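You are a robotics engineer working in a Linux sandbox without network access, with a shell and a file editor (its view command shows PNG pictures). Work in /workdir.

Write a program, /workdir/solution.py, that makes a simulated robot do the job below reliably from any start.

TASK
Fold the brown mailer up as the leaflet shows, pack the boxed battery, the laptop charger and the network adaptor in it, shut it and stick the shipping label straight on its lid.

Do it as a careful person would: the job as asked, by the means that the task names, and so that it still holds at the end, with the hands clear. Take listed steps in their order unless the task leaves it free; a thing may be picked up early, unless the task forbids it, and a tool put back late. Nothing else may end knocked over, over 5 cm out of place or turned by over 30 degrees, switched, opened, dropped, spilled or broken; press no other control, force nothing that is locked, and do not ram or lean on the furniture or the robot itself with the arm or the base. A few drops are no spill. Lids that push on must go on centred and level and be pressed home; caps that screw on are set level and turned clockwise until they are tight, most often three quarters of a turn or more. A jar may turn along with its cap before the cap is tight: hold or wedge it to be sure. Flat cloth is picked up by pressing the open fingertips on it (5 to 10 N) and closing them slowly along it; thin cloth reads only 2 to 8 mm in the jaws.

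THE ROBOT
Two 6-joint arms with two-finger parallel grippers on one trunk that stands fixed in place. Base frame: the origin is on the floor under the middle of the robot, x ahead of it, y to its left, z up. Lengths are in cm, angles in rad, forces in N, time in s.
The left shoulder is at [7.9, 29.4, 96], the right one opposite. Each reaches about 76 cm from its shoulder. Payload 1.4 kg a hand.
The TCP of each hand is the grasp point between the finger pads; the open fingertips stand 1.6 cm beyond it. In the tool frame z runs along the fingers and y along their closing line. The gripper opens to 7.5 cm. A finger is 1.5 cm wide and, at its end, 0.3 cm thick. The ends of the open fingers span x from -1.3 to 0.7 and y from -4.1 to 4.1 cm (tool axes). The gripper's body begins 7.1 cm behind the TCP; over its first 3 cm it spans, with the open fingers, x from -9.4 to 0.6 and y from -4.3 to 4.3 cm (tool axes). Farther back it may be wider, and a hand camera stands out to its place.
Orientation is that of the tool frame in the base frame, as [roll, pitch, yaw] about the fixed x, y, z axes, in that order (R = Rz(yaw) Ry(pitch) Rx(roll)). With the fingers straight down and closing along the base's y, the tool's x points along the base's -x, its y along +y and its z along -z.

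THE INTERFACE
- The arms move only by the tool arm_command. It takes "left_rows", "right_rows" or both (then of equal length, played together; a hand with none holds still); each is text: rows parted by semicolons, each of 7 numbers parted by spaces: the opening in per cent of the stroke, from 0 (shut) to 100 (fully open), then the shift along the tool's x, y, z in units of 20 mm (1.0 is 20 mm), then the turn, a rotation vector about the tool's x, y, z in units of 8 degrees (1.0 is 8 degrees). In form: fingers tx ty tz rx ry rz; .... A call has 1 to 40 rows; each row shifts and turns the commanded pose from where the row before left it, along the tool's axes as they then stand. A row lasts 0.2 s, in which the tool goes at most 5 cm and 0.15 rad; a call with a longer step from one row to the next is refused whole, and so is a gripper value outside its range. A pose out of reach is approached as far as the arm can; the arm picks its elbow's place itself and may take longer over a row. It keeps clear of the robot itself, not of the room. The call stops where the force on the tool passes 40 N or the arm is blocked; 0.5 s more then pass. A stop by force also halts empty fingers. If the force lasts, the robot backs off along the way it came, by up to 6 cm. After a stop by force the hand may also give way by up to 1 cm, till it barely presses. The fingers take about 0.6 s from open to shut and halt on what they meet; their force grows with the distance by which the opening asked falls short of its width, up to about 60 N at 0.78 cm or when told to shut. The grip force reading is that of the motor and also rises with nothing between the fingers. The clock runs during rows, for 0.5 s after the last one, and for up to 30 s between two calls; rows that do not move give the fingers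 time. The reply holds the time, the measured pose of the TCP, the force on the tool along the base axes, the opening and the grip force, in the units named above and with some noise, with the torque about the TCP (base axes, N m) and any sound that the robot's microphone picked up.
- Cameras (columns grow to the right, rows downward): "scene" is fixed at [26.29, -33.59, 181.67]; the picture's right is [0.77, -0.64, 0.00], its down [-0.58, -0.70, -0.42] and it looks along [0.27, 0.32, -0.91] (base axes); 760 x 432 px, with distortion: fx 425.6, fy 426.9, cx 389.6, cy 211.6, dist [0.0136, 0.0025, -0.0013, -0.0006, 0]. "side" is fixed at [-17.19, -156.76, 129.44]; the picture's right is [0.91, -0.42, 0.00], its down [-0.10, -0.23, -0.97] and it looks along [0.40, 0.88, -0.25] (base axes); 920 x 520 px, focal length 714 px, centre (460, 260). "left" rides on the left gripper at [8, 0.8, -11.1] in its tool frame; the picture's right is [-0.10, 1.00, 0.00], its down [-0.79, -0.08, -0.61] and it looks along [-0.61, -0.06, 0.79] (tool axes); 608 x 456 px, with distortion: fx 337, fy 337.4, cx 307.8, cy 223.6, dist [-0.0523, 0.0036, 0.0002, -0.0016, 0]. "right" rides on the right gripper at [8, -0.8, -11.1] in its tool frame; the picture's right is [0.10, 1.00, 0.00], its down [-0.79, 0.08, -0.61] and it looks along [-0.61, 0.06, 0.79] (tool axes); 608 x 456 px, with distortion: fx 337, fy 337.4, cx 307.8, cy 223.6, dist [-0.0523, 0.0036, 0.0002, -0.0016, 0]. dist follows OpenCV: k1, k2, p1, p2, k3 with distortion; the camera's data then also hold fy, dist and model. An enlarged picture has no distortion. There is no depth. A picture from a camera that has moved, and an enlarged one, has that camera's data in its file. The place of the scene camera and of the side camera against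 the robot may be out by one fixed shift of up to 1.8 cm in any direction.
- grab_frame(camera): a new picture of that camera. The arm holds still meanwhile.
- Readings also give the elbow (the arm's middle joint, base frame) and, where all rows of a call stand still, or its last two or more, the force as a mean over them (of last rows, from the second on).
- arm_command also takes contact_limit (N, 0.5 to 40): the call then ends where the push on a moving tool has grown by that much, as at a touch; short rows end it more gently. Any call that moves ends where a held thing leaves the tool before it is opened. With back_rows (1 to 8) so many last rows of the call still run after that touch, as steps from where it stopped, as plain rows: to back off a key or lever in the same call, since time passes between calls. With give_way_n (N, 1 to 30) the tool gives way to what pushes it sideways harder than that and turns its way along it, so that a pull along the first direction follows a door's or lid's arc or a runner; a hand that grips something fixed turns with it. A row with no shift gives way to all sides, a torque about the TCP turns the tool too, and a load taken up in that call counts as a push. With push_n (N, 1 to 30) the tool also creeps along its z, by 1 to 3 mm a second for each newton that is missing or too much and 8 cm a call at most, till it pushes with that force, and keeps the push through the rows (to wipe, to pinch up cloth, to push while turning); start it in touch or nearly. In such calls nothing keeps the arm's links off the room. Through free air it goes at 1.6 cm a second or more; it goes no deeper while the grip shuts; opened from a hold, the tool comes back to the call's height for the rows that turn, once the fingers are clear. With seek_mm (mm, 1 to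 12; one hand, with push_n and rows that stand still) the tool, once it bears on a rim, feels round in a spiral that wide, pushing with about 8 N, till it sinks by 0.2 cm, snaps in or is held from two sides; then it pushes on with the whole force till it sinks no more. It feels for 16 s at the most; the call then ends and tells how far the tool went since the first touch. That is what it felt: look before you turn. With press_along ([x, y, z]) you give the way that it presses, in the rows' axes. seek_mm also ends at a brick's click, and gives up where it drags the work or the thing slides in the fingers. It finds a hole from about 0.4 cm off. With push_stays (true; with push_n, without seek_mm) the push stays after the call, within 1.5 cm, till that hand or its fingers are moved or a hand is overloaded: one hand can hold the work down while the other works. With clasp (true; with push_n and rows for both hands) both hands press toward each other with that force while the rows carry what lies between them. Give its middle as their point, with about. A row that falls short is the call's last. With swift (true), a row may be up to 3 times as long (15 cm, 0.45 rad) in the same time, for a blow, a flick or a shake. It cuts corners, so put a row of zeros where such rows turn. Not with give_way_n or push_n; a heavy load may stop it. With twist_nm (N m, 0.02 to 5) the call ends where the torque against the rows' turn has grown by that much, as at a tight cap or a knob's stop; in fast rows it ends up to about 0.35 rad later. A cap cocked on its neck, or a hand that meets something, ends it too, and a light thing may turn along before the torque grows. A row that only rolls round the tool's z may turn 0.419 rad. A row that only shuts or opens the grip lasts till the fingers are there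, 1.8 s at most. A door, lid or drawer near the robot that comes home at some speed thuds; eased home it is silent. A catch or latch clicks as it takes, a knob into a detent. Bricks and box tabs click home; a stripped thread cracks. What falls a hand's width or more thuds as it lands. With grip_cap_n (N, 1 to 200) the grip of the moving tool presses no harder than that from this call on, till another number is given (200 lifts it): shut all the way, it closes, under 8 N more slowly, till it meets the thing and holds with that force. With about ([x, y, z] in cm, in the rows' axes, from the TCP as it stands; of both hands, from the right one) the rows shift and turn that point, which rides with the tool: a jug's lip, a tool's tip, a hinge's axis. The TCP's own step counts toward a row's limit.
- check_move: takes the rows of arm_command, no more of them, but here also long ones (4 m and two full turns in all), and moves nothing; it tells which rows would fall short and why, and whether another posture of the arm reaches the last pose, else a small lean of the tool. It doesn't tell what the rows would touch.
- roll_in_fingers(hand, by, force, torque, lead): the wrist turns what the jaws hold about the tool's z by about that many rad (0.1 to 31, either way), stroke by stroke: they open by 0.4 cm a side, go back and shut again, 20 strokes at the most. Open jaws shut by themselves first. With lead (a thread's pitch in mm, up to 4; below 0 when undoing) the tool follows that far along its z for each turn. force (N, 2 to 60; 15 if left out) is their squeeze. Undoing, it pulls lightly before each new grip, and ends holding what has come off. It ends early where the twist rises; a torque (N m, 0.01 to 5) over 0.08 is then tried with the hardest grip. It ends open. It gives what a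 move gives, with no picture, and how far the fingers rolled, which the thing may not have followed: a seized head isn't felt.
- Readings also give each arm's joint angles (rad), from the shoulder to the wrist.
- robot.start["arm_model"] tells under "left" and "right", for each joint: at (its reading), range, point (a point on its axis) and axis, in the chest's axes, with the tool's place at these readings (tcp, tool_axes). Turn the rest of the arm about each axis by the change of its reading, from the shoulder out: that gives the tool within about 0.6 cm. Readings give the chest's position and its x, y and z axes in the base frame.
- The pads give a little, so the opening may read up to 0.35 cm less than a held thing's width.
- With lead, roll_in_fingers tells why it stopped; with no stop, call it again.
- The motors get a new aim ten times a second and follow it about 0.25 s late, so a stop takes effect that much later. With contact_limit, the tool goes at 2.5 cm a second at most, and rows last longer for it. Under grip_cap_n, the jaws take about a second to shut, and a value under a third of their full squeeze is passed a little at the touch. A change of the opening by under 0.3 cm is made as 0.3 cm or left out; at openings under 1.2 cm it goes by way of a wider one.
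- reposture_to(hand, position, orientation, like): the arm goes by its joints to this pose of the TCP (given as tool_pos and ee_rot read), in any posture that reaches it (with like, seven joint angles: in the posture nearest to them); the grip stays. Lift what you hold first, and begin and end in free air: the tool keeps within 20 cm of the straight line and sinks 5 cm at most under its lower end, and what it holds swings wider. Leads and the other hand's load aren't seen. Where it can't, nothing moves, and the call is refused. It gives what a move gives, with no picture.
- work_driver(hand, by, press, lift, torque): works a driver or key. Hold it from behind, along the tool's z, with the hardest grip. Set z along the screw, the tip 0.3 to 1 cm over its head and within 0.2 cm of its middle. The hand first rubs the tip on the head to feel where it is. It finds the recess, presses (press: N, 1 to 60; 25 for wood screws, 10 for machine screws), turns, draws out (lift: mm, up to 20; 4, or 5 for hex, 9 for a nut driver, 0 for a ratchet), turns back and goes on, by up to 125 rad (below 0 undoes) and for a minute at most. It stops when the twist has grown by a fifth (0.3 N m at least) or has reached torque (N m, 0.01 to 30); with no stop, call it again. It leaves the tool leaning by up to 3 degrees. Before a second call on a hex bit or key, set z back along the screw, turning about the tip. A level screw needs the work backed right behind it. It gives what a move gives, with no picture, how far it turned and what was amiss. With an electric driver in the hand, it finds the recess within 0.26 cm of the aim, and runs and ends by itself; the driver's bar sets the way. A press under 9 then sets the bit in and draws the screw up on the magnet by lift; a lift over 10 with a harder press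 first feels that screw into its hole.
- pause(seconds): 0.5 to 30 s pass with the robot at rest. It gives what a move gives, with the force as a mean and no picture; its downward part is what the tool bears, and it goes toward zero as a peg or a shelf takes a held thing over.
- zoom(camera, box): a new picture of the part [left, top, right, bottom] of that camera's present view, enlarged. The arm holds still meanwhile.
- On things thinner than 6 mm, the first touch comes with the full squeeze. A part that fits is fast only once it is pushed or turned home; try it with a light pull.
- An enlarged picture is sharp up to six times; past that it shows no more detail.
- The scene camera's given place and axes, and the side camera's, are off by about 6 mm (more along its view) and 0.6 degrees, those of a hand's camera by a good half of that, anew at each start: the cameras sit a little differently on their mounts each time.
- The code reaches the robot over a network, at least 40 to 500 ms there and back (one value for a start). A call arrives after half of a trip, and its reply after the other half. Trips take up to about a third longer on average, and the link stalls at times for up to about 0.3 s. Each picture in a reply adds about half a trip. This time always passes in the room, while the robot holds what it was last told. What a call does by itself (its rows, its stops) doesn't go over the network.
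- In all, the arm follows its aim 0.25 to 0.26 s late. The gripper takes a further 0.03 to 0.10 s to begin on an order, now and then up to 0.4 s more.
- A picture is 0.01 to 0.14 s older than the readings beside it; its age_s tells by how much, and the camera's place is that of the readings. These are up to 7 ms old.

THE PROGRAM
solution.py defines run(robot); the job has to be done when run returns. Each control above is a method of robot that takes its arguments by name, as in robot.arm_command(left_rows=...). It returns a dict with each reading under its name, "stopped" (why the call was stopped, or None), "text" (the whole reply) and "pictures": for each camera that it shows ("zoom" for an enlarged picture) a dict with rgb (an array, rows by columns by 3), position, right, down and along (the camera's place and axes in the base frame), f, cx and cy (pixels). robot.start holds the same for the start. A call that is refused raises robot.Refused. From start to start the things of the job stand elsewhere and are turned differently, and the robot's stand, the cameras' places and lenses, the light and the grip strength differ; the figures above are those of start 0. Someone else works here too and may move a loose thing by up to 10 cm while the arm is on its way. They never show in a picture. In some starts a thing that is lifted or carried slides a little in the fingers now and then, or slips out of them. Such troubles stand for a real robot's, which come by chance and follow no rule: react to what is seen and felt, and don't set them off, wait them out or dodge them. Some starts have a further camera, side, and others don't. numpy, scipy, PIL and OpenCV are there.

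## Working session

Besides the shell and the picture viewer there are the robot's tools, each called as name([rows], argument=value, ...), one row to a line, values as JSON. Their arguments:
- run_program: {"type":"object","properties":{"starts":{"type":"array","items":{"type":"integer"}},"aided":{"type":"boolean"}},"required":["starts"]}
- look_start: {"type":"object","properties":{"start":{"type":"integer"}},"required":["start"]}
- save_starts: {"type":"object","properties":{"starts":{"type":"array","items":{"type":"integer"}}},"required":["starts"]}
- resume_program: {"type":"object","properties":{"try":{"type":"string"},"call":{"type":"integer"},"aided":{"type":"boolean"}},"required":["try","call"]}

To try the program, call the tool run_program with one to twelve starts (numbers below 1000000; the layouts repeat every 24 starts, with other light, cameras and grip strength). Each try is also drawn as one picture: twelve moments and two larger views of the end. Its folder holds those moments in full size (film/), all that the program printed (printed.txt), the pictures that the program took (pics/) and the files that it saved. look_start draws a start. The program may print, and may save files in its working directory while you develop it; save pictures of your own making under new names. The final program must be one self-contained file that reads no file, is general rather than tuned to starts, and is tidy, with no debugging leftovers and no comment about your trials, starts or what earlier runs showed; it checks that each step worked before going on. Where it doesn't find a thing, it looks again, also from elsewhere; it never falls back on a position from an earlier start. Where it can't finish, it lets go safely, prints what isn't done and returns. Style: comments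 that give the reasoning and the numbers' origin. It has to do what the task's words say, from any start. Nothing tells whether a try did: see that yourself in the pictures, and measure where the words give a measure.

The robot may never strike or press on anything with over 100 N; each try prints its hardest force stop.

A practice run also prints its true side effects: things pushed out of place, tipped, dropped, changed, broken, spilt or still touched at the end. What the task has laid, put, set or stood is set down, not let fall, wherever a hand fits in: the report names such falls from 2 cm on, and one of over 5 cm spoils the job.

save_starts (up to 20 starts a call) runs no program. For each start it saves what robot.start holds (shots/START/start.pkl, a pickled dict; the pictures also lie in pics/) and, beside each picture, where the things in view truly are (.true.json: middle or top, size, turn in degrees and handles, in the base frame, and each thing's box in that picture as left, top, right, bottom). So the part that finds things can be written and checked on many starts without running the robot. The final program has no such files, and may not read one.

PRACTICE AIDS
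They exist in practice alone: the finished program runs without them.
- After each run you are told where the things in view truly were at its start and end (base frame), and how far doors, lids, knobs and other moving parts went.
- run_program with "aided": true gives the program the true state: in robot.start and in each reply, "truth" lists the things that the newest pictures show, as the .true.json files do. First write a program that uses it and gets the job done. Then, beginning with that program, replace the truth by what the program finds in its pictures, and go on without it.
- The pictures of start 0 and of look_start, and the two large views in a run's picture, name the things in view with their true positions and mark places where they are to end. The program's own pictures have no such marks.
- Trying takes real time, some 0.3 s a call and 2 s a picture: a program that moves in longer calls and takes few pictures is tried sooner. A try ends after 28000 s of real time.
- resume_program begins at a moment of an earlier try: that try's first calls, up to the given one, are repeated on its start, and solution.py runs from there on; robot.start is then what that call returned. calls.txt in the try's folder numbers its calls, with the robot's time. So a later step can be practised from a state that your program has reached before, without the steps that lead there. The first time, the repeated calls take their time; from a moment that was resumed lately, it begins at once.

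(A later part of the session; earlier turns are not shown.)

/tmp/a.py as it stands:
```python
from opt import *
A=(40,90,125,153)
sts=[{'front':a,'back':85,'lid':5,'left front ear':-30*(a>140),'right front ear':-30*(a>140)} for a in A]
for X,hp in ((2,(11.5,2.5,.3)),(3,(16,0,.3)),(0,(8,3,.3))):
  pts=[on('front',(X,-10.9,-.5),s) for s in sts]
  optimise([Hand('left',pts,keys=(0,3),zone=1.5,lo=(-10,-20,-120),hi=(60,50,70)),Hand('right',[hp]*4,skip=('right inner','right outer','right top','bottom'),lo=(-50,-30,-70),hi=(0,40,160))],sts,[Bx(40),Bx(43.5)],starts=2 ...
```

```bash
cd /workdir; cat src/48_track.py src/56_place.py src/65_pack.py
```

```text
# ---------------------------------------------------------------------------
# Seeing where the mailer lies and how far its creases are folded
# ---------------------------------------------------------------------------
TRAVEL = {"front": (0, 100), "back": (0, 100), "lid": (-40, 92), "flap": (-10, 110), "ear": (-25, 115),
          "outer": (0, 90), "inner": (0, 92), "wing": (-10, 110)}
# Where a hand's camera looks from, in the mailer's frame: along its length, and into it from the front.
EYES = ((40, -6, 26), (18, -19, 36))


def covered(views, parts):
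    """The cardboard that the parts cover in some pictures, less all else that they cover (cm2)."""
    return sum(np.vdot(view.shadow(parts), view.maps["brown"] * view.clear) / view.scale(parts[0][1][:3, 3]) ** 2
               for view in views)


def likeness(views, B, angles):
    parts = mailer_parts(B, angles)
    return covered(views, parts) + sum(view.edge_support(parts) for view in views)


def fit_mailer(views, B, angles, free, reaches):
    """Refine a state that is nearly right. Any crease may have given a little, the free ones a lot."""
    def state(x):
        return flat_pose(*x[:3], TABLE_Z), dict(zip(CREASES, x[3:]))

    x = np.concatenate([level(B), [angles[name] for name in CREASES]])
    sigma = [1, 1, 0.08] + [6 if name in free else 1.0 for name in CREASES]
    return state(fit_outline(views, lambda x: mailer_parts(*state(x)), "brown", x, sigma, reaches)[0])


def place_mailer(view, B, angles):
    """The mailer's pose from the scene camera alone, even if it has been pushed or turned a good way.
    From so far off a shift on the table is a plain shift in the picture."""
    shrink, middle, best = view.scale(B[:3, 3]) / 1.5, apply(B, (0, 3, 0)), (-np.inf, B)

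    def small(image):
        return cv2.resize(image, None, fx=1 / shrink, fy=1 / shrink, interpolation=cv2.INTER_AREA)

    brown = np.pad(small(view.maps["brown"] * view.clear), 24)
    for turn in np.radians(np.arange(-48, 49, 4)):
        turned = about(middle, UP * turn) @ B
        _, top, _, corner = cv2.minMaxLoc(cv2.matchTemplate(brown, small(view.shadow(mailer_parts(turned, angles))), cv2.TM_CCORR))
        ray = view.rays(view.project(middle)[None] + (np.array(corner) - 24) * shrink)[0]
        step = view.T[:3, 3] + ray * (middle[2] - view.T[2, 3]) / ray[2] - middle
        best = max(best, (top, shifted(turned, step)), key=lambda option: option[0])
    near, far = (fit_mailer([view], T, angles, (), (2.5, 1.2, 0.6))[0] for T in (B, best[1]))
    # A panel that isn't folded as expected would also fit a little better elsewhere.
    return far if likeness([view], far, angles) > likeness([view], near, angles) + 25 else near


def scan_creases(views, B, expected, creases):
    """Try the creases over their whole travel. One that doesn't show stays as it was expected."""
    def settings(name, step):
        # The top of an end wall is so narrow that its two creases count as one.
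        low, high = TRAVEL[name.split()[-1]]
        return [dict.fromkeys([name, name.replace("inner", "top")], a) for a in np.arange(low, high + 1.0, step)]

    def worth(angles):
        return likeness(views, B, angles) - 0.25 * sum(min(abs(angles[name] - expected[name]), 30) for name in creases)

    def one_by_one(angles):
        for name in creases:
            angles = max([angles] + [{**angles, **setting} for setting in settings(name, 5)], key=worth)
        return angles

    options = [one_by_one(expected)]
    for a, b in (("back", "lid"), ("lid", "flap"), ("left outer", "left inner"), ("right outer", "right inner")):
        if a in creases and b in creases:
            grid = [{**options[0], **first, **second} for first in settings(a, 10) for second in settings(b, 10)]
            grid.sort(key=lambda angles: -covered(views, mailer_parts(B, angles)))
            options.append(one_by_one(max(grid[:15], key=worth)))
    return max(options, key=worth)


def track(views, B, angles, creases):
    B = place_mailer(views[0], B, angles)
    B = fit_mailer(views, B, angles, creases, (1.2, 0.6))[0]
    angles = scan_creases(views, B, angles, [name for name in CREASES if name in creases and "top" not in name])
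    return fit_mailer(views, B, angles, creases, (1.0, 0.5, 0.4))


def watch(cell, side, eye):
    """A hand's picture of the mailer from about this place, or None if the arm can't get there."""
    gap, best = cell.clearance(side, 0), (1.5, None)
    eye, target = apply(cell.B, np.multiply([eye, (3, 2, 7)], (1 if side == "right" else -1, 1, 1)))
    for roll in np.radians(np.arange(0, 360, 20)):
        # What the fingers leave free of the picture lies 24 degrees off their direction.
        R = frame(target - eye, UP) @ rot(UP * roll) @ rot(Y * rad(24))
        T = pose(R, eye - R @ (8, 0, -11.1))
        q, room = solve_arm(side, T)
        worth = min(15 * room, gap(q) - 2, 4) + 0.3 * abs(math.cos(roll))
        if room > 0.1 and worth > best[0]:
            best = (worth, T)
    if best[1] is not None:
        cell.go(side, best[1], 0, margin=3, speed=25)
        return cell.look_from(side)


def views_of_load(cell, side, eye):
    """Pictures of what one hand holds over the mailer, from above and from the other hand.
    Each is put right by the mailer in it, so no error of a camera or an arm is left between the two."""
    views = [cell.look_down(square_round(cell.B @ pose(p=UP * 8), 17)), watch(cell, OTHER[side], eye)]
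    cell.go_home(OTHER[side])
    views = [view for view in views if view is not None]
    for view in views:
        view.T = cell.B @ inv(fit_mailer([view], cell.B, cell.angles, (), (1.2, 0.6, 0.4))[0]) @ view.T
    return views


def inspect(cell, creases):
    """Bring the mailer's place up to date, and the angles of some creases."""
    free = [side for side in SIDES if not cell.arms.push[side].any() and side not in (cell.pinching, cell.holding)]
    for side in free:
        cell.go_home(side)
    views = [cell.look_down(square_round(cell.B @ pose(p=(0, 5, 4)), 29))]
    # The hands go round the mailer where it truly is.
    cell.B = place_mailer(views[0], cell.B, cell.angles)
    for side in free if creases else ():
        views += [watch(cell, side, eye) for eye in EYES[:3 - len(free)]]
        cell.go_home(side)
    views = [view for view in views if view is not None]
    B, angles = track(views, cell.B, cell.angles, creases)
    audit(cell, views, B, angles, creases)
    if sum(view.agreement(mailer_parts(B, angles), "brown", 0.5)[0] for view in views) < 25:
        raise Trouble("the mailer does not look as it should")
    cell.B, cell.angles = B, angles


# ---------------------------------------------------------------------------
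# Making room: before each step the mailer is brought to a place where the
# hands can do that step, and the items are moved out of their way
# ---------------------------------------------------------------------------
PIVOT = pose(p=(0, 3, 0))  # the blank needs the least room when it turns about this point
NOTCH = np.array([12.9, 12.55, 0.1])  # between a back ear and a wing, where the gap is 2.6 cm wide


def low_rim(angles):
    rim = rim_of(mailer_parts(pose(), angles))[::2]
    return rim[rim[:, 2] < 9]


def work_balls(B, needs):
    """The arms at the poses that a step needs (pairs of a side and a pose), and their room to the joints' ends."""
    solved = [(side, *solve_arm(side, B @ mirror(side, T))) for side, T in needs]
    return (np.vstack([arm_balls(side, q, hand_balls(side, 20)) for side, q, _ in solved]),
            15 * min(room for _, _, room in solved))


def best_place(cell, needs, lenience=0.0):
    """The place with the best margins for a step, and what it is worth; the present one if that is nearly as good."""
    floor, planes, rim = Floor(cell, cell.fixtures()), planes_of(cell.fixtures()), low_rim(cell.angles)

    def worth(B):
        # The front crease has to lie on the table. A finger that starts just off the table would catch on its edge.
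        margin = min(floor.gap(apply(B, rim)), floor.inside(apply(B, [(-10, -4.9, 0), (10, -4.9, 0)])) + 1.5)
        if cell.angles["front"] < 10:
            margin = min(margin, abs(floor.inside(apply(B, (0, -12.9, 0)))) + 0.6)
        if margin > 0:
            balls, room = work_balls(B, needs)
            margin = min(margin, room, gap_to_trunk(balls) + 1.5, gaps(balls, planes).min())
        return min(margin, 3) - 0.02 * np.linalg.norm((level(B) - (41, 0, -math.pi / 2)) * (1, 1, 20))

    here = worth(cell.B)
    if here > 2 - lenience:
        return cell.B, here
    places = [flat_pose(x, y, rad(yaw), TABLE_Z) for x in np.arange(36, 46, 1.5) for y in np.arange(-10, 18, 2.5)
              for yaw in range(-110, -64, 7)]
    best = max(places, key=worth)
    return (cell.B, here) if here > worth(best) - 0.7 - lenience else (best, worth(best))


def notches(B, signs):
    return {side: apply(B, NOTCH * (sign, 1, 1)) for side, sign in zip(SIDES, signs)}


def slide_path(cell, goal):
    """Closely spaced poses that take the mailer to the goal, past the feeder and the leaflet."""
    floor, rim, flat = Floor(cell, cell.fixtures()), low_rim(cell.angles), cell.angles["front"] < 20
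    start, end = level(cell.B @ PIVOT), level(goal @ PIVOT)

    def pose_at(node):
        return flat_pose(*node, TABLE_Z) @ inv(PIVOT)

    def margin(node):
        B = pose_at(node)
        least = min(floor.gap(apply(B, rim)), floor.inside(apply(B, (0, 6 * flat, 0))) - 2)
        if not flat:
            return least
        tips = np.array(list(notches(B, (1, -1)).values()))
        reach = cdist(tips[:, :2], [s[:2] for s in SHOULDER.values()])
        return min(least, floor.inside(tips) - 0.5, floor.gap(tips) - 3,
                   66 - min(reach.diagonal().max(), reach[::-1].diagonal().max()))

    def line(a, b):
        return np.linspace(a, b, math.ceil(np.linalg.norm((b - a)[:2]) / 1.4 + abs(b - a)[2] / 0.09) + 1)[1:]

    turn = wrap(end[2] - start[2])
    for wanted, turn in itertools.product((2.5, 1.2, 0.4), (turn, turn - math.copysign(2 * math.pi, turn))):
        end[2] = start[2] + turn
        tight = [margin(start), margin(end)]

        def free(node):
            return margin(node) > min(wanted, *(g - 0.6 + 0.1 * np.linalg.norm((node - e) * (1, 1, 15))
                                                for g, e in zip(tight, (start, end))))

        spots = [np.array([x, y, start[2] + turn * t]) for x in range(36, 57, 4) for y in range(-12, 13, 4)
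                 for t in np.linspace(0, 1, 2 + int(abs(turn) / 0.7))]
        route = cheapest_route([start, end] + list(filter(free, spots)), (1, 1, 15), lambda a, b: all(map(free, line(a, b))))
        if route:
            return [cell.B] + [pose_at(node) for a, b in zip(route, route[1:]) for node in line(a, b)]
    raise Trouble("there is no room to slide the mailer")


def slide_blank(cell, path):
    """The fingertips of both hands stand in the blank's two notches and take it along, as far as they can reach."""
    best = ((1, 0), None)
    for signs in ((1, -1), (-1, 1)):
        options = {side: [] for side in SIDES}
        for side, turn in itertools.product(SIDES, (0, 45, -45, 90, -90)):
            rate, points = cell.rater(side, 0, ["mailer"]), np.array([notches(B, signs)[side] for B in path])
            ways = [unit(points[min(k + 2, len(path) - 1)] - points[max(k - 2, 0)] + 1e-6) for k in range(len(path))]
            poses = [trailing(side, point, way, turn) for point, way in zip(points, ways)]
            options[side].append((poses, ways, [rate([T]) for T in poses],
                                  [arm_balls(side, solve_arm(side, T)[0], hand_balls(side, 0))[::2] for T in poses]))
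        for left, right in itertools.product(*options.values()):
            apart = [gap_between(a, b) - 6 for a, b in zip(left[3], right[3])]
            margins = np.minimum.accumulate(np.min([left[2], right[2], apart], 0))
            count = int((margins > 0.8).sum())
            if (count, margins[count - 1]) > best[0]:
                best = ((count, margins[count - 1]), {s: list(zip(*o[:2]))[:count] for s, o in zip(SIDES, (left, right))})
    (count, _), track = best
    if count < 2:
        raise Trouble("the hands can't reach the blank")
    note("slide", count, len(path), "%.1f" % best[0][1])
    arms, blank = cell.arms, mailer_parts(cell.B, {})
    for side in SIDES:
        cell.go(side, shifted(track[side][0][0], UP * 4), 0)
    if cell.look_down(corners_of(blank)).agreement(blank, "card", 0.7)[1] > 0.5:
        arms.move_both(lambda s: [shifted(track[s][0][0], UP)], 5)
        level_push = {s: arms.settle(s) * (1, 1, 0) for s in SIDES}
        arms.move_both(lambda s: [(track[s][0][0], level_push[s] - UP * force) for force in (0, 6)], 5)
        [say(Hand(cell, s), "down") for s in SIDES]
        # They have to bear on the table, or they would ride over the card. The push ahead makes up for their drag.
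        arms.move_both(lambda s: [(T, 4 * (way - UP)) for T, way in track[s] + track[s][-1:] * 2], 8)
        cell.B = path[count - 1]
        [say(Hand(cell, s), "slid") for s in SIDES]
        arms.move_both(lambda s: [arms.at(s), shifted(arms.at(s), UP * 5)], 6)
    for side in SIDES:
        cell.go_home(side)


def slide_by_wall(cell, path, side):
    hand = Hand(cell, side)
    pinch(hand)
    held = on_front_wall(88)
    cell.arms.move(side, [B @ mirror(side, shifted(held, UP * 0.2)) for B in path + path[-1:] * 2], 8)
    cell.B = path[-1]
    hand.move([(held, -15 * UP)])


def make_room(cell, needs, holder=None):
    cell.needs, slides = needs, 0
    for _ in range(12):
        # A slide ends within about 1 cm and 4 degrees, so there is no use in asking for the very best place.
        goal, worth = best_place(cell, needs, 0.4 * min(slides, 3))
        if goal is not cell.B or worth < 1.5: note("place", pp(cell.B), "->", pp(goal), "%.1f" % worth)
        path = [goal] if goal is cell.B else slide_path(cell, goal)
        balls = work_balls(goal, needs)[0]
        swept = [(slab, B @ T) for B in path for slab, T in mailer_parts(pose(), cell.angles) if T[2, 3] < 9]
        busy = Floor(cell, swept, balls[balls[:, 2] - balls[:, 3] < TABLE_Z + 3.5])
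        in_the_way = [name for name, T in cell.items.items() if busy.gap(rim_of(item_parts(name, T))) < 1.2]
        try:
            if in_the_way:
                unpinch(cell)
                # The ends of the blank and the hands that fold them will need this much.
                wanted = Floor(cell, [(block(68, 32, 1), goal), (block(40, 30, 1), goal @ pose(p=Y * 15))])
                name = max(in_the_way, key=lambda name: len(pick_options(cell, name, cell.items[name])) > 0)
                note("aside", name, pp(cell.items[name]))
                put_aside(cell, name, busy, wanted)
                locate(cell, name)
                continue
            if goal is cell.B:
                return
            slides += 1
            if cell.angles["front"] < 20:
                slide_blank(cell, path)
            else:
                slide_by_wall(cell, path, cell.pinching or holder or "left")
        except Trouble as trouble:
            note("again", trouble)
            cell.back_off()
            for name in set(ITEM_SIZES) - set(cell.packed):
                locate(cell, name)
        inspect(cell, [])
    raise Trouble("could not make room for the hands")


# ---------------------------------------------------------------------------
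# Packing
# ---------------------------------------------------------------------------
LID_BACK = Fold("lid", "lid", (7, 20.2, 0.55), {0: (-46, 52, 63)}, -24, UPRIGHT)
# Where each item is let go in the mailer's frame (x, y, z, turn): the battery fills the bottom, and the charger
# and the adaptor lie side by side on it. Beside the battery the fingers touch the walls before it is quite down.
BERTHS = {"battery": (0, 0, 0.8, 0), "charger": (-2.6, 0.2, 2.1, 0), "adaptor": (5.3, 0.4, 2.1, 90)}


def lean_lid_back(cell, hand, count):
    pinch(hand.other)
    first = LID_BACK.pose(cell.angles["lid"] + 15)
    hand.go(shifted(first, (5, -5, 2)), 0)
    hand.move([first])
    hand.move(LID_BACK.sweep((cell.angles["lid"] + 15, 0), (cell.angles["lid"], 0), (-30, 1), (-48 - 8 * count, 1.2)), 8)
    cell.arms.wait(3)
    say(hand, "apex")
    hand.move(LID_BACK.sweep((-48, 1), (-5, 0)), 12)
    cell.angles["lid"] = -20
    hand.leave((5, -6, 2))


def open_wide(cell):
    """The upright lid would be in the way of a hand that reaches into the box."""
    hand = Hand(cell, "right")
    make_room(cell, [("left", on_front_wall(88)), ("right", LID_BACK.pose(-48)), ("right", LID_BACK.pose(15))]
              + [(side, tool((0, 0, 2), (-15, 0, 90))) for side in SIDES], "left")
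    fold_until(cell, "open the lid", lambda: cell.angles["lid"] < -11, ["lid", "back"], lambda n: lean_lid_back(cell, hand, n))
    unpinch(cell)


def berth(cell, name, turn=0):
    x, y, z, yaw = BERTHS[name]
    return cell.B @ flat_pose(x, y, rad(yaw + turn), z)


def put_in(cell, name):
    arms, best = cell.arms, (-9, None)
    for (worth, side, G), turn in itertools.product(pick_options(cell, name, cell.items[name]), (0, 180)):
        goal = berth(cell, name, turn)
        # Inside the box the fingers have no room to spare, so the pose is rated from higher up.
        rate = cell.rater(side, ITEM_SIZES[name][1] / STROKE, [name])
        margin = min(rate([shifted(goal @ G, UP * 3), shifted(goal @ G, UP * 9)]) + 1, 15 * solve_arm(side, goal @ G)[1])
        if margin > 1.1 and min(margin, 2) + worth > best[0]:
            best = (min(margin, 2) + worth, side, G, goal)
    if best[1] is None:
        box = Floor(cell, [(block(46, 36, 1), cell.B)])
        return put_aside(cell, name, box, box)
    _, side, G, goal = best
    pick_up(cell, name, side, G)
    # The lid leans back, so the way in is straight down from just above the walls.
    up = UP * (9.8 - BERTHS[name][2])
    cell.go(side, shifted(goal @ G, up), margin=1.5, speed=14, load=as_load(name, G))
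    push = arms.settle(side, carrying=True) * (1, 1, 0)
    # The lid's wings come down on the battery unless it lies within 0.8 cm of the middle.
    views = views_of_load(cell, side, (12, -20, 30))
    held = refit_item(views, name, arms.at(side) @ inv(G))
    audit_item(cell, "load", views, name, arms.at(side) @ inv(G), held)
    T = goal @ inv(held) @ arms.at(side)
    arms.move(side, [(shifted(T, up), push)] * 2 + [(shifted(T, UP * 3), push)], 4, carrying=True)
    push = arms.settle(side, carrying=True) * (1, 1, 0) if arms.lag(side)[2] > -1.2 else push
    arms.move(side, [(T, push)] * 2, 4, carrying=True)
    say(Hand(cell, side), "down")
    if arms.lag(side)[2] < -1.2 or arms.width(side) < 1:
        arms.move(side, [shifted(T, up)], 5, carrying=True)
        raise Trouble("the %s did not go in" % name)
    let_go(cell, side, (ITEM_SIZES[name][1] + (0.35 if name == "battery" else 0.6)) / STROKE)
    cell.packed.append(name)
    cell.go_home(side)


def pack(cell, name):
    def attempt(count):
        locate(cell, name)
        put_in(cell, name)

    until(cell, "pack the " + name, lambda: name in cell.packed, attempt, lambda: inspect(cell, []), 8)
```

```bash
cd /workdir; cat exp/dbg.py exp/trk.py exp/a.py exp/k.py; cat dev/brief.sh dev/last.sh dev/x.sh
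```

```text
import pickle,base64,builtins,time,traceback,zlib
np.set_printoptions(precision=1,suppress=True,linewidth=220)
def log(*a):
    with open('log.txt','a') as f: builtins.print(*a,file=f)
def print(*a): builtins.print(*a); log('PRINT',*a)
RESUME={}
TR={}; TRN={}
NAMES={'battery':'boxed battery','charger':'laptop charger','adaptor':'network adaptor','label':'shipping label'}
LONG={n:{'front':'front wall','back':'back wall','flap':'tuck flap'}.get(n,n.replace('outer','outer wall').replace('inner','inner wall').replace(' top',' wall top').replace('wing','lid wing')) for n in CREASES}
class Counting:
    def __init__(s,robot): s._r=robot; s.n=0; s.start=robot.start; s.Refused=robot.Refused; s.pics=0; s.note(robot.start)
    def note(s,r):
        for t in r.get('truth',()):
            n=t['name'].replace('brown mailer ',''); TR[n]=t; TRN[n]=s.n
    def __getattr__(s,name):
        f=getattr(s._r,name)
        def g(**k):
            r=f(**k); s.n+=1; s.note(r); s.pics+=name in('zoom','grab_frame'); s.last=r
            m=re.search('heard[^\n]*',r['text'])
            if m: log('   ',s.n,m.group(0)[:40])
            if r.get('stopped') and 'left the tool' not in r['stopped']: log('   STOP',s.n,r['stopped'][:110])
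            m=re.search('[^\n]*short[^\n]*',r['text'])
            if m: log('   SHORT',s.n,m.group(0)[:160])
            return r
        return g
DEV={'G':np.eye(4)}
def true_pose_of(n,z=74.):
    t=TR[NAMES.get(n,n)]; return DEV['G']@flat_pose(*t['centre'][:2],rad(t['yaw']),z)
def true_box(): return true_pose_of('brown mailer')
def true_angles():
    A={n:TR[LONG[n]]['now'] for n in CREASES if LONG[n] in TR}; Bt=inv(DEV['G'])@true_box()
    for w,sg in (('front',-1),('back',1)):
        best=TRN.get(LONG[w],-1)
        for sd,k in (('left',-1),('right',1)):
            n='%s %s ear'%(sd,w)
            if TRN.get(n,-1)>best and TRN[n]==TRN['brown mailer']:
                best=TRN[n]; a=np.array(TR[n]['axis'])@Bt[:3,:3]*(-k)*sg; A[w]=math.degrees(math.atan2(a[2],a[1]*sg))
        if w=='back' and TRN.get('lid',-1)>best and TRN['lid']==TRN['brown mailer']:
            p=apply(inv(Bt),TR['lid']['pivot']); A[w]=math.degrees(math.atan2(p[2]-.15,p[1]-4.9))
    return A
def perr(T,U,m=360):
    d=inv(U)@T; return '%.1f %.1f %.1f'%(d[0,3],d[1,3],(math.degrees(yaw_of(d))+m/2)%m-m/2)
def pp(T): return '%.1f %.1f %.0f'%(T[0,3],T[1,3],math.degrees(yaw_of(T)))
def short(n): return ''.join(w[0] for w in n.split())+('l' if n=='flap' else '')
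def angs(A): return ' '.join('%s%.0f'%(short(n),v) for n,v in A.items() if abs(v)>2)
def felt(arms,side):
    q=solve_arm(side,arms.reading(side))[0]; tq=(solve_arm(side,arms.cmd[side])[0]-q)*STIFFNESS; w=1/np.array([.3,.3,.3,.07,.07,.07])
    return np.linalg.lstsq(jacobian(side,q)[:3].T*w[:,None],tq*w,rcond=None)[0]
def say(hand,tag='',tip=TIP):
    c,side=hand.cell,hand.side; a=c.arms; Rb=c.B[:3,:3]*((1,1,1) if side=='right' else (-1,1,1)); A=true_angles() if TR else {}
    if TR and DEV.get('peek',0): c.robot.grab_frame(camera='scene'); A=true_angles()
    log('   ',tag,side[0],apply(hand.at,tip),'lag',hand.lag(tip),'F',(felt(a,side)@Rb).round(),'w%.2f'%a.width(side),*(['|',perr(true_box(),c.B),TR['brown mailer']['tilt'] or '',angs(A)] if TR and DEV.get('peek',0) else []))
def note(*a): log('  ',*a)
def signature(r): return (round(r['clock'],1),)+tuple(np.round(r['left_tool_pos'],1))
def save_state(c,done):
    d={k:v for k,v in c.__dict__.items() if k not in('robot','arms','overhead','rng')}; a={k:v for k,v in c.arms.__dict__.items() if k not in('robot','reply')}
    a['cal']={s:k.x for s,k in a['cal'].items()}; d['leaflet']=[(s.outline,T) for s,T in c.leaflet]
    o={k:getattr(c.overhead,k) for k in('T','f','c','size')}
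    pickle.dump(dict(cell=d,arms=a,over=o,done=done,n=c.robot.n,TR=TR,TRN=TRN,DEV=DEV,pos=c.arms.reply['left_tool_pos']+c.arms.reply['right_tool_pos']),open('state_%s.pkl'%done,'wb'))
def steps_run(robot,steps,dev={}):
    robot=Counting(robot); first=0; names=[n for n,_ in steps]
    pos=np.array(robot.start.get('left_tool_pos',[0]*3)+robot.start.get('right_tool_pos',[0]*3))
    sts=[pickle.loads(zlib.decompress(base64.b64decode(b))) for b in RESUME.values()] if robot.start.get('clock',1)>0.5 else []
    if sts:
        st=min(sts,key=lambda s:np.abs(pos-s['pos']).sum()); c=Cell.__new__(Cell); c.__dict__.update(st['cell']); c.robot=robot; [c.__dict__.setdefault(k,v) for k,v in dict(needs=[],packed=[],locked=[],pinched="front",pinching=None,holding=None).items()]; c.rng=np.random.default_rng(0)
        c.leaflet=[(Slab(o,30),T) for o,T in c.leaflet]; c.overhead=View.__new__(View); c.overhead.__dict__.update(st['over'])
        a=c.arms=Arms.__new__(Arms); a.__dict__.update(st['arms']); a.astray=set(); a.robot=robot; a.reply=robot.start; a.cal={s:Calibration(s,x) for s,x in a.cal.items()}
        robot.n=st['n']; TR.update(st['TR']); TRN.update(st['TRN']); DEV.update(st['DEV']); first=names.index(st['done'])+1
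    else: c=Cell(robot)
    DEV['t0']=time.process_time(); DEV.update(dev)
    for n,f in steps[first:]:
        try: f(c)
        except Exception as e:
            log('FAIL',n,repr(e) if isinstance(e,Trouble) else traceback.format_exc()[-700:]); break
        c.arms.wait(.5); save_state(c,n)
        log('==',n,'n%d t%.0f p%d cpu%.0f'%(robot.n,c.arms.reply['clock'],robot.pics,time.process_time()-DEV['t0']),pp(c.B),'')
    return c
def d_cal_old(c):
    look_round(c); e=calibrate(c); log('  cal max',round(max(np.median(x) for x in e),2),len(e))
    if TR:
        DEV['G']=c.B@inv(true_box()); log('  gauge',perr(c.B,inv(DEV['G'])@c.B))
    v=c.look_down(); find_table(c,v); L=find_label(c.look_down(square_round(c.label,14)),c.label[:2,3],5); c.label=c.label if L is None else L
    for n in ITEM_SIZES: locate(c,n)
    if TR: log('  edge %.1f'%c.table[0],*['%s %s;'%(n[0],perr(T,true_pose_of(n),180)) for n,T in c.items.items()],perr(c.label,true_pose_of('label')))
def dump(v):
    p=dict(v.pic); p['rgb']=cv2.imencode('.jpg',p['rgb'],[cv2.IMWRITE_JPEG_QUALITY,97,cv2.IMWRITE_JPEG_SAMPLING_FACTOR,cv2.IMWRITE_JPEG_SAMPLING_FACTOR_444])[1]
    return dict(cam='scene' if hasattr(v,'whole') else 'hand',pic=p,T=v.T,clear=np.packbits(v.clear>0))
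_vi=View.__init__
def _init(s,p): _vi(s,p); s.pic=p
View.__init__=_init
def save(c,tag,**k): pickle.dump(k,open('%s_%04d.pkl'%(tag,c.robot.n),'wb'))
def audit(c,views,B,A,creases):
    Bt,At=(true_box(),true_angles()) if TR else (B,A); age={n:c.robot.n-TRN.get(LONG[n],0) for n in CREASES}
    save(c,'ins',views=[dump(v) for v in views],B0=c.B,A0=dict(c.angles),creases=list(creases),B=Bt,A=At,age=age,pinching=c.pinching,packed=list(c.packed))
    ok=lambda n:n in At and (age[n]<14 or n in('front','back'))
    e=inv(Bt)@B; m=inv(c.B)@B
    log('  see',c.robot.n,*(['moved',perr(B,c.B)] if np.linalg.norm(m[:2,3])>1.2 or abs(yaw_of(m))>.06 else []),*(['ERR',perr(B,Bt)] if np.linalg.norm(e[:2,3])>.65 or abs(yaw_of(e))>.03 else []),*(['tilt',TR['brown mailer']['tilt']] if TR and TR['brown mailer']['tilt']>1 else []),
        ' '.join('%s%.0f'%(short(n),A[n])+('/%.0f'%At[n] if ok(n) and abs(At[n]-A[n])>5 else '') for n in CREASES if n in creases or ok(n) and abs(At[n]-A[n])>16))
def item_true(name):
    t=TR[NAMES[name]]; return DEV['G']@flat_pose(*t['centre'][:2],rad(t['yaw']),t['centre'][2]-ITEM_SIZES[name][2]/2)
def item_in_box(name):
    t=TR[NAMES[name]]; return '%s %s y%.0f t%.0f'%(name[0],apply(inv(true_box())@DEV['G'],t['centre']),(t['yaw']-TR['brown mailer']['yaw']+90)%180-90,t['tilt'])
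def audit_item(c,tag,views,name,N,E):
    T=item_true(name) if TR else E
    if TR and tag=='load': T=c.B@inv(true_box())@T
    save(c,tag,views=[dump(v) for v in views],name=name,N=N,T=T,B=c.B,A=dict(c.angles))
    log('  ',tag,name,len(views),'est',perr(E,N),'true',perr(T,N,180))
def audit_label(c,views,L,G,x,ag):
    t=TR.get('shipping label'); save(c,'label',views=[dump(v) for v in views],L=L,G=G,t=t,gauge=DEV['G'],B=c.B,A=dict(c.angles),Bt=true_box() if TR else c.B)
    log('  held',x*(1,1,1,57.3,57.3,57.3),[int(a[0]) for a in ag],*([apply(inv(L)@c.B@inv(true_box())@DEV['G'],t['centre']),'yaw %.1f'%(t['yaw']-TR['brown mailer']['yaw']-math.degrees(yaw_of(inv(c.B)@L))),t['tilt']] if t else []))
def d_ready(c):
    get_ready(c)
    if TR:
        DEV['G']=c.B@inv(true_box())
        log('  edge %.1f'%c.table[0],*['%s %s;'%(n[0],perr(T,true_pose_of(n),180)) for n,T in c.items.items()],perr(c.label,true_pose_of('label')))
def d_pack(c):
    pack_all(c)
    if TR: log('  packed',*map(item_in_box,ITEM_SIZES))
def d_label(c):
    try: stick_label(c)
    finally:
        t=TR.get('shipping label')
        if t: log('  label',apply(inv(true_box())@DEV['G'],t['centre']),'%.1f'%(t['yaw']-TR['brown mailer']['yaw']),t['tilt'],np.array(t['foot_top_z'])-74)
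def run(robot):
    steps_run(robot,[('ready',d_ready),('walls',fold_walls),('ears',fold_in_ears),('ends',fold_ends),('pack',d_pack),('close',close_up),('label',d_label)],dict(peek=0))
def edge_at(angle,lean,radius=17.02,dz=0.05,op=45):
    return one_finger((4, 4.9 - radius * math.cos(rad(angle)), radius * math.sin(rad(angle)) + dz), lean, op, -Y)
def ktrial(hand,lean,fy,fz=2,pic=0,down=3,top=(1.5,3,6)):
    c=hand.cell; log('trial',lean,fy,fz); before=edge_at(0,lean,18.2)
    def show(t):
        c.robot.zoom(camera=hand.side,box=[200,150,420,315]) if pic else c.robot.grab_frame(camera=hand.side)
        fw=TR.get('front wall'); say(hand,t+' z%.2f'%(fw['centre'][2]-74 if TRN.get('front wall')==c.robot.n else -9)); 
    hand.go(shifted(before, UP * 3), 45, margin=1.5); hand.move([before, (before, -8 * UP), (before, -8 * UP)], 4)
    E=edge_at(0,lean); hand.move([(E,(0,2,-7)),(E,(0,fy+1,-6)),(E,(0,fy+1,-down))],3); show('e')
    for a in top: hand.move([(edge_at(a,lean),rot(-X*rad(a))@(0,fy,fz))]*2,6); show('a%g'%a)
    hand.move([edge_at(3,lean,19),shifted(before,UP*3)],6)
def d_k(c):
    hand = Hand(c, max(SIDES, key=lambda side: best_place(c, wall_needs(side))[1])); make_room(c, wall_needs(hand.side))
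    hand.other.press(HOLD_BACK_WALL, 20); c.arms.wait(.5); save_state(c,'held')
def d_k2(c):
    hand=Hand(c,'right'); exec(open_text)
def run(robot): steps_run(robot,[('ready',d_ready),('held',d_k),('k2',d_k2)])
#!/bin/bash
cd /workdir; n=$(ls runs | tail -1 | cut -d_ -f1)
for d in runs/${1:-$n}_start${2:-*}; do echo "#### $d"; grep -E 'again|FAIL|STOP|PRINT|ERR|moved|tilt|packed|^  label|lift|^== (close|label)|Error|File|SHORT' $d/log.txt | cut -c1-${W:-150}; done
#!/bin/bash
cd /workdir; n=$(ls runs | tail -1 | cut -d_ -f1)
for d in runs/${1:-$n}_*; do echo "#### $d"; grep -v -E '^    (apex|under|landed|edge|45|up|rolled|down|slid|over) ' $d/log.txt | cut -c1-${W:-170}; done
#!/bin/bash
cd /workdir; python3 - <<P
open('/tmp/l4.py','w').write('open_text=%r\n'%open('/tmp/trial.py').read())
P
e=$1; shift; python3 build.py exp/dbg.py exp/trk.py exp/a.py exp/$e.py /tmp/l4.py "$@"
```

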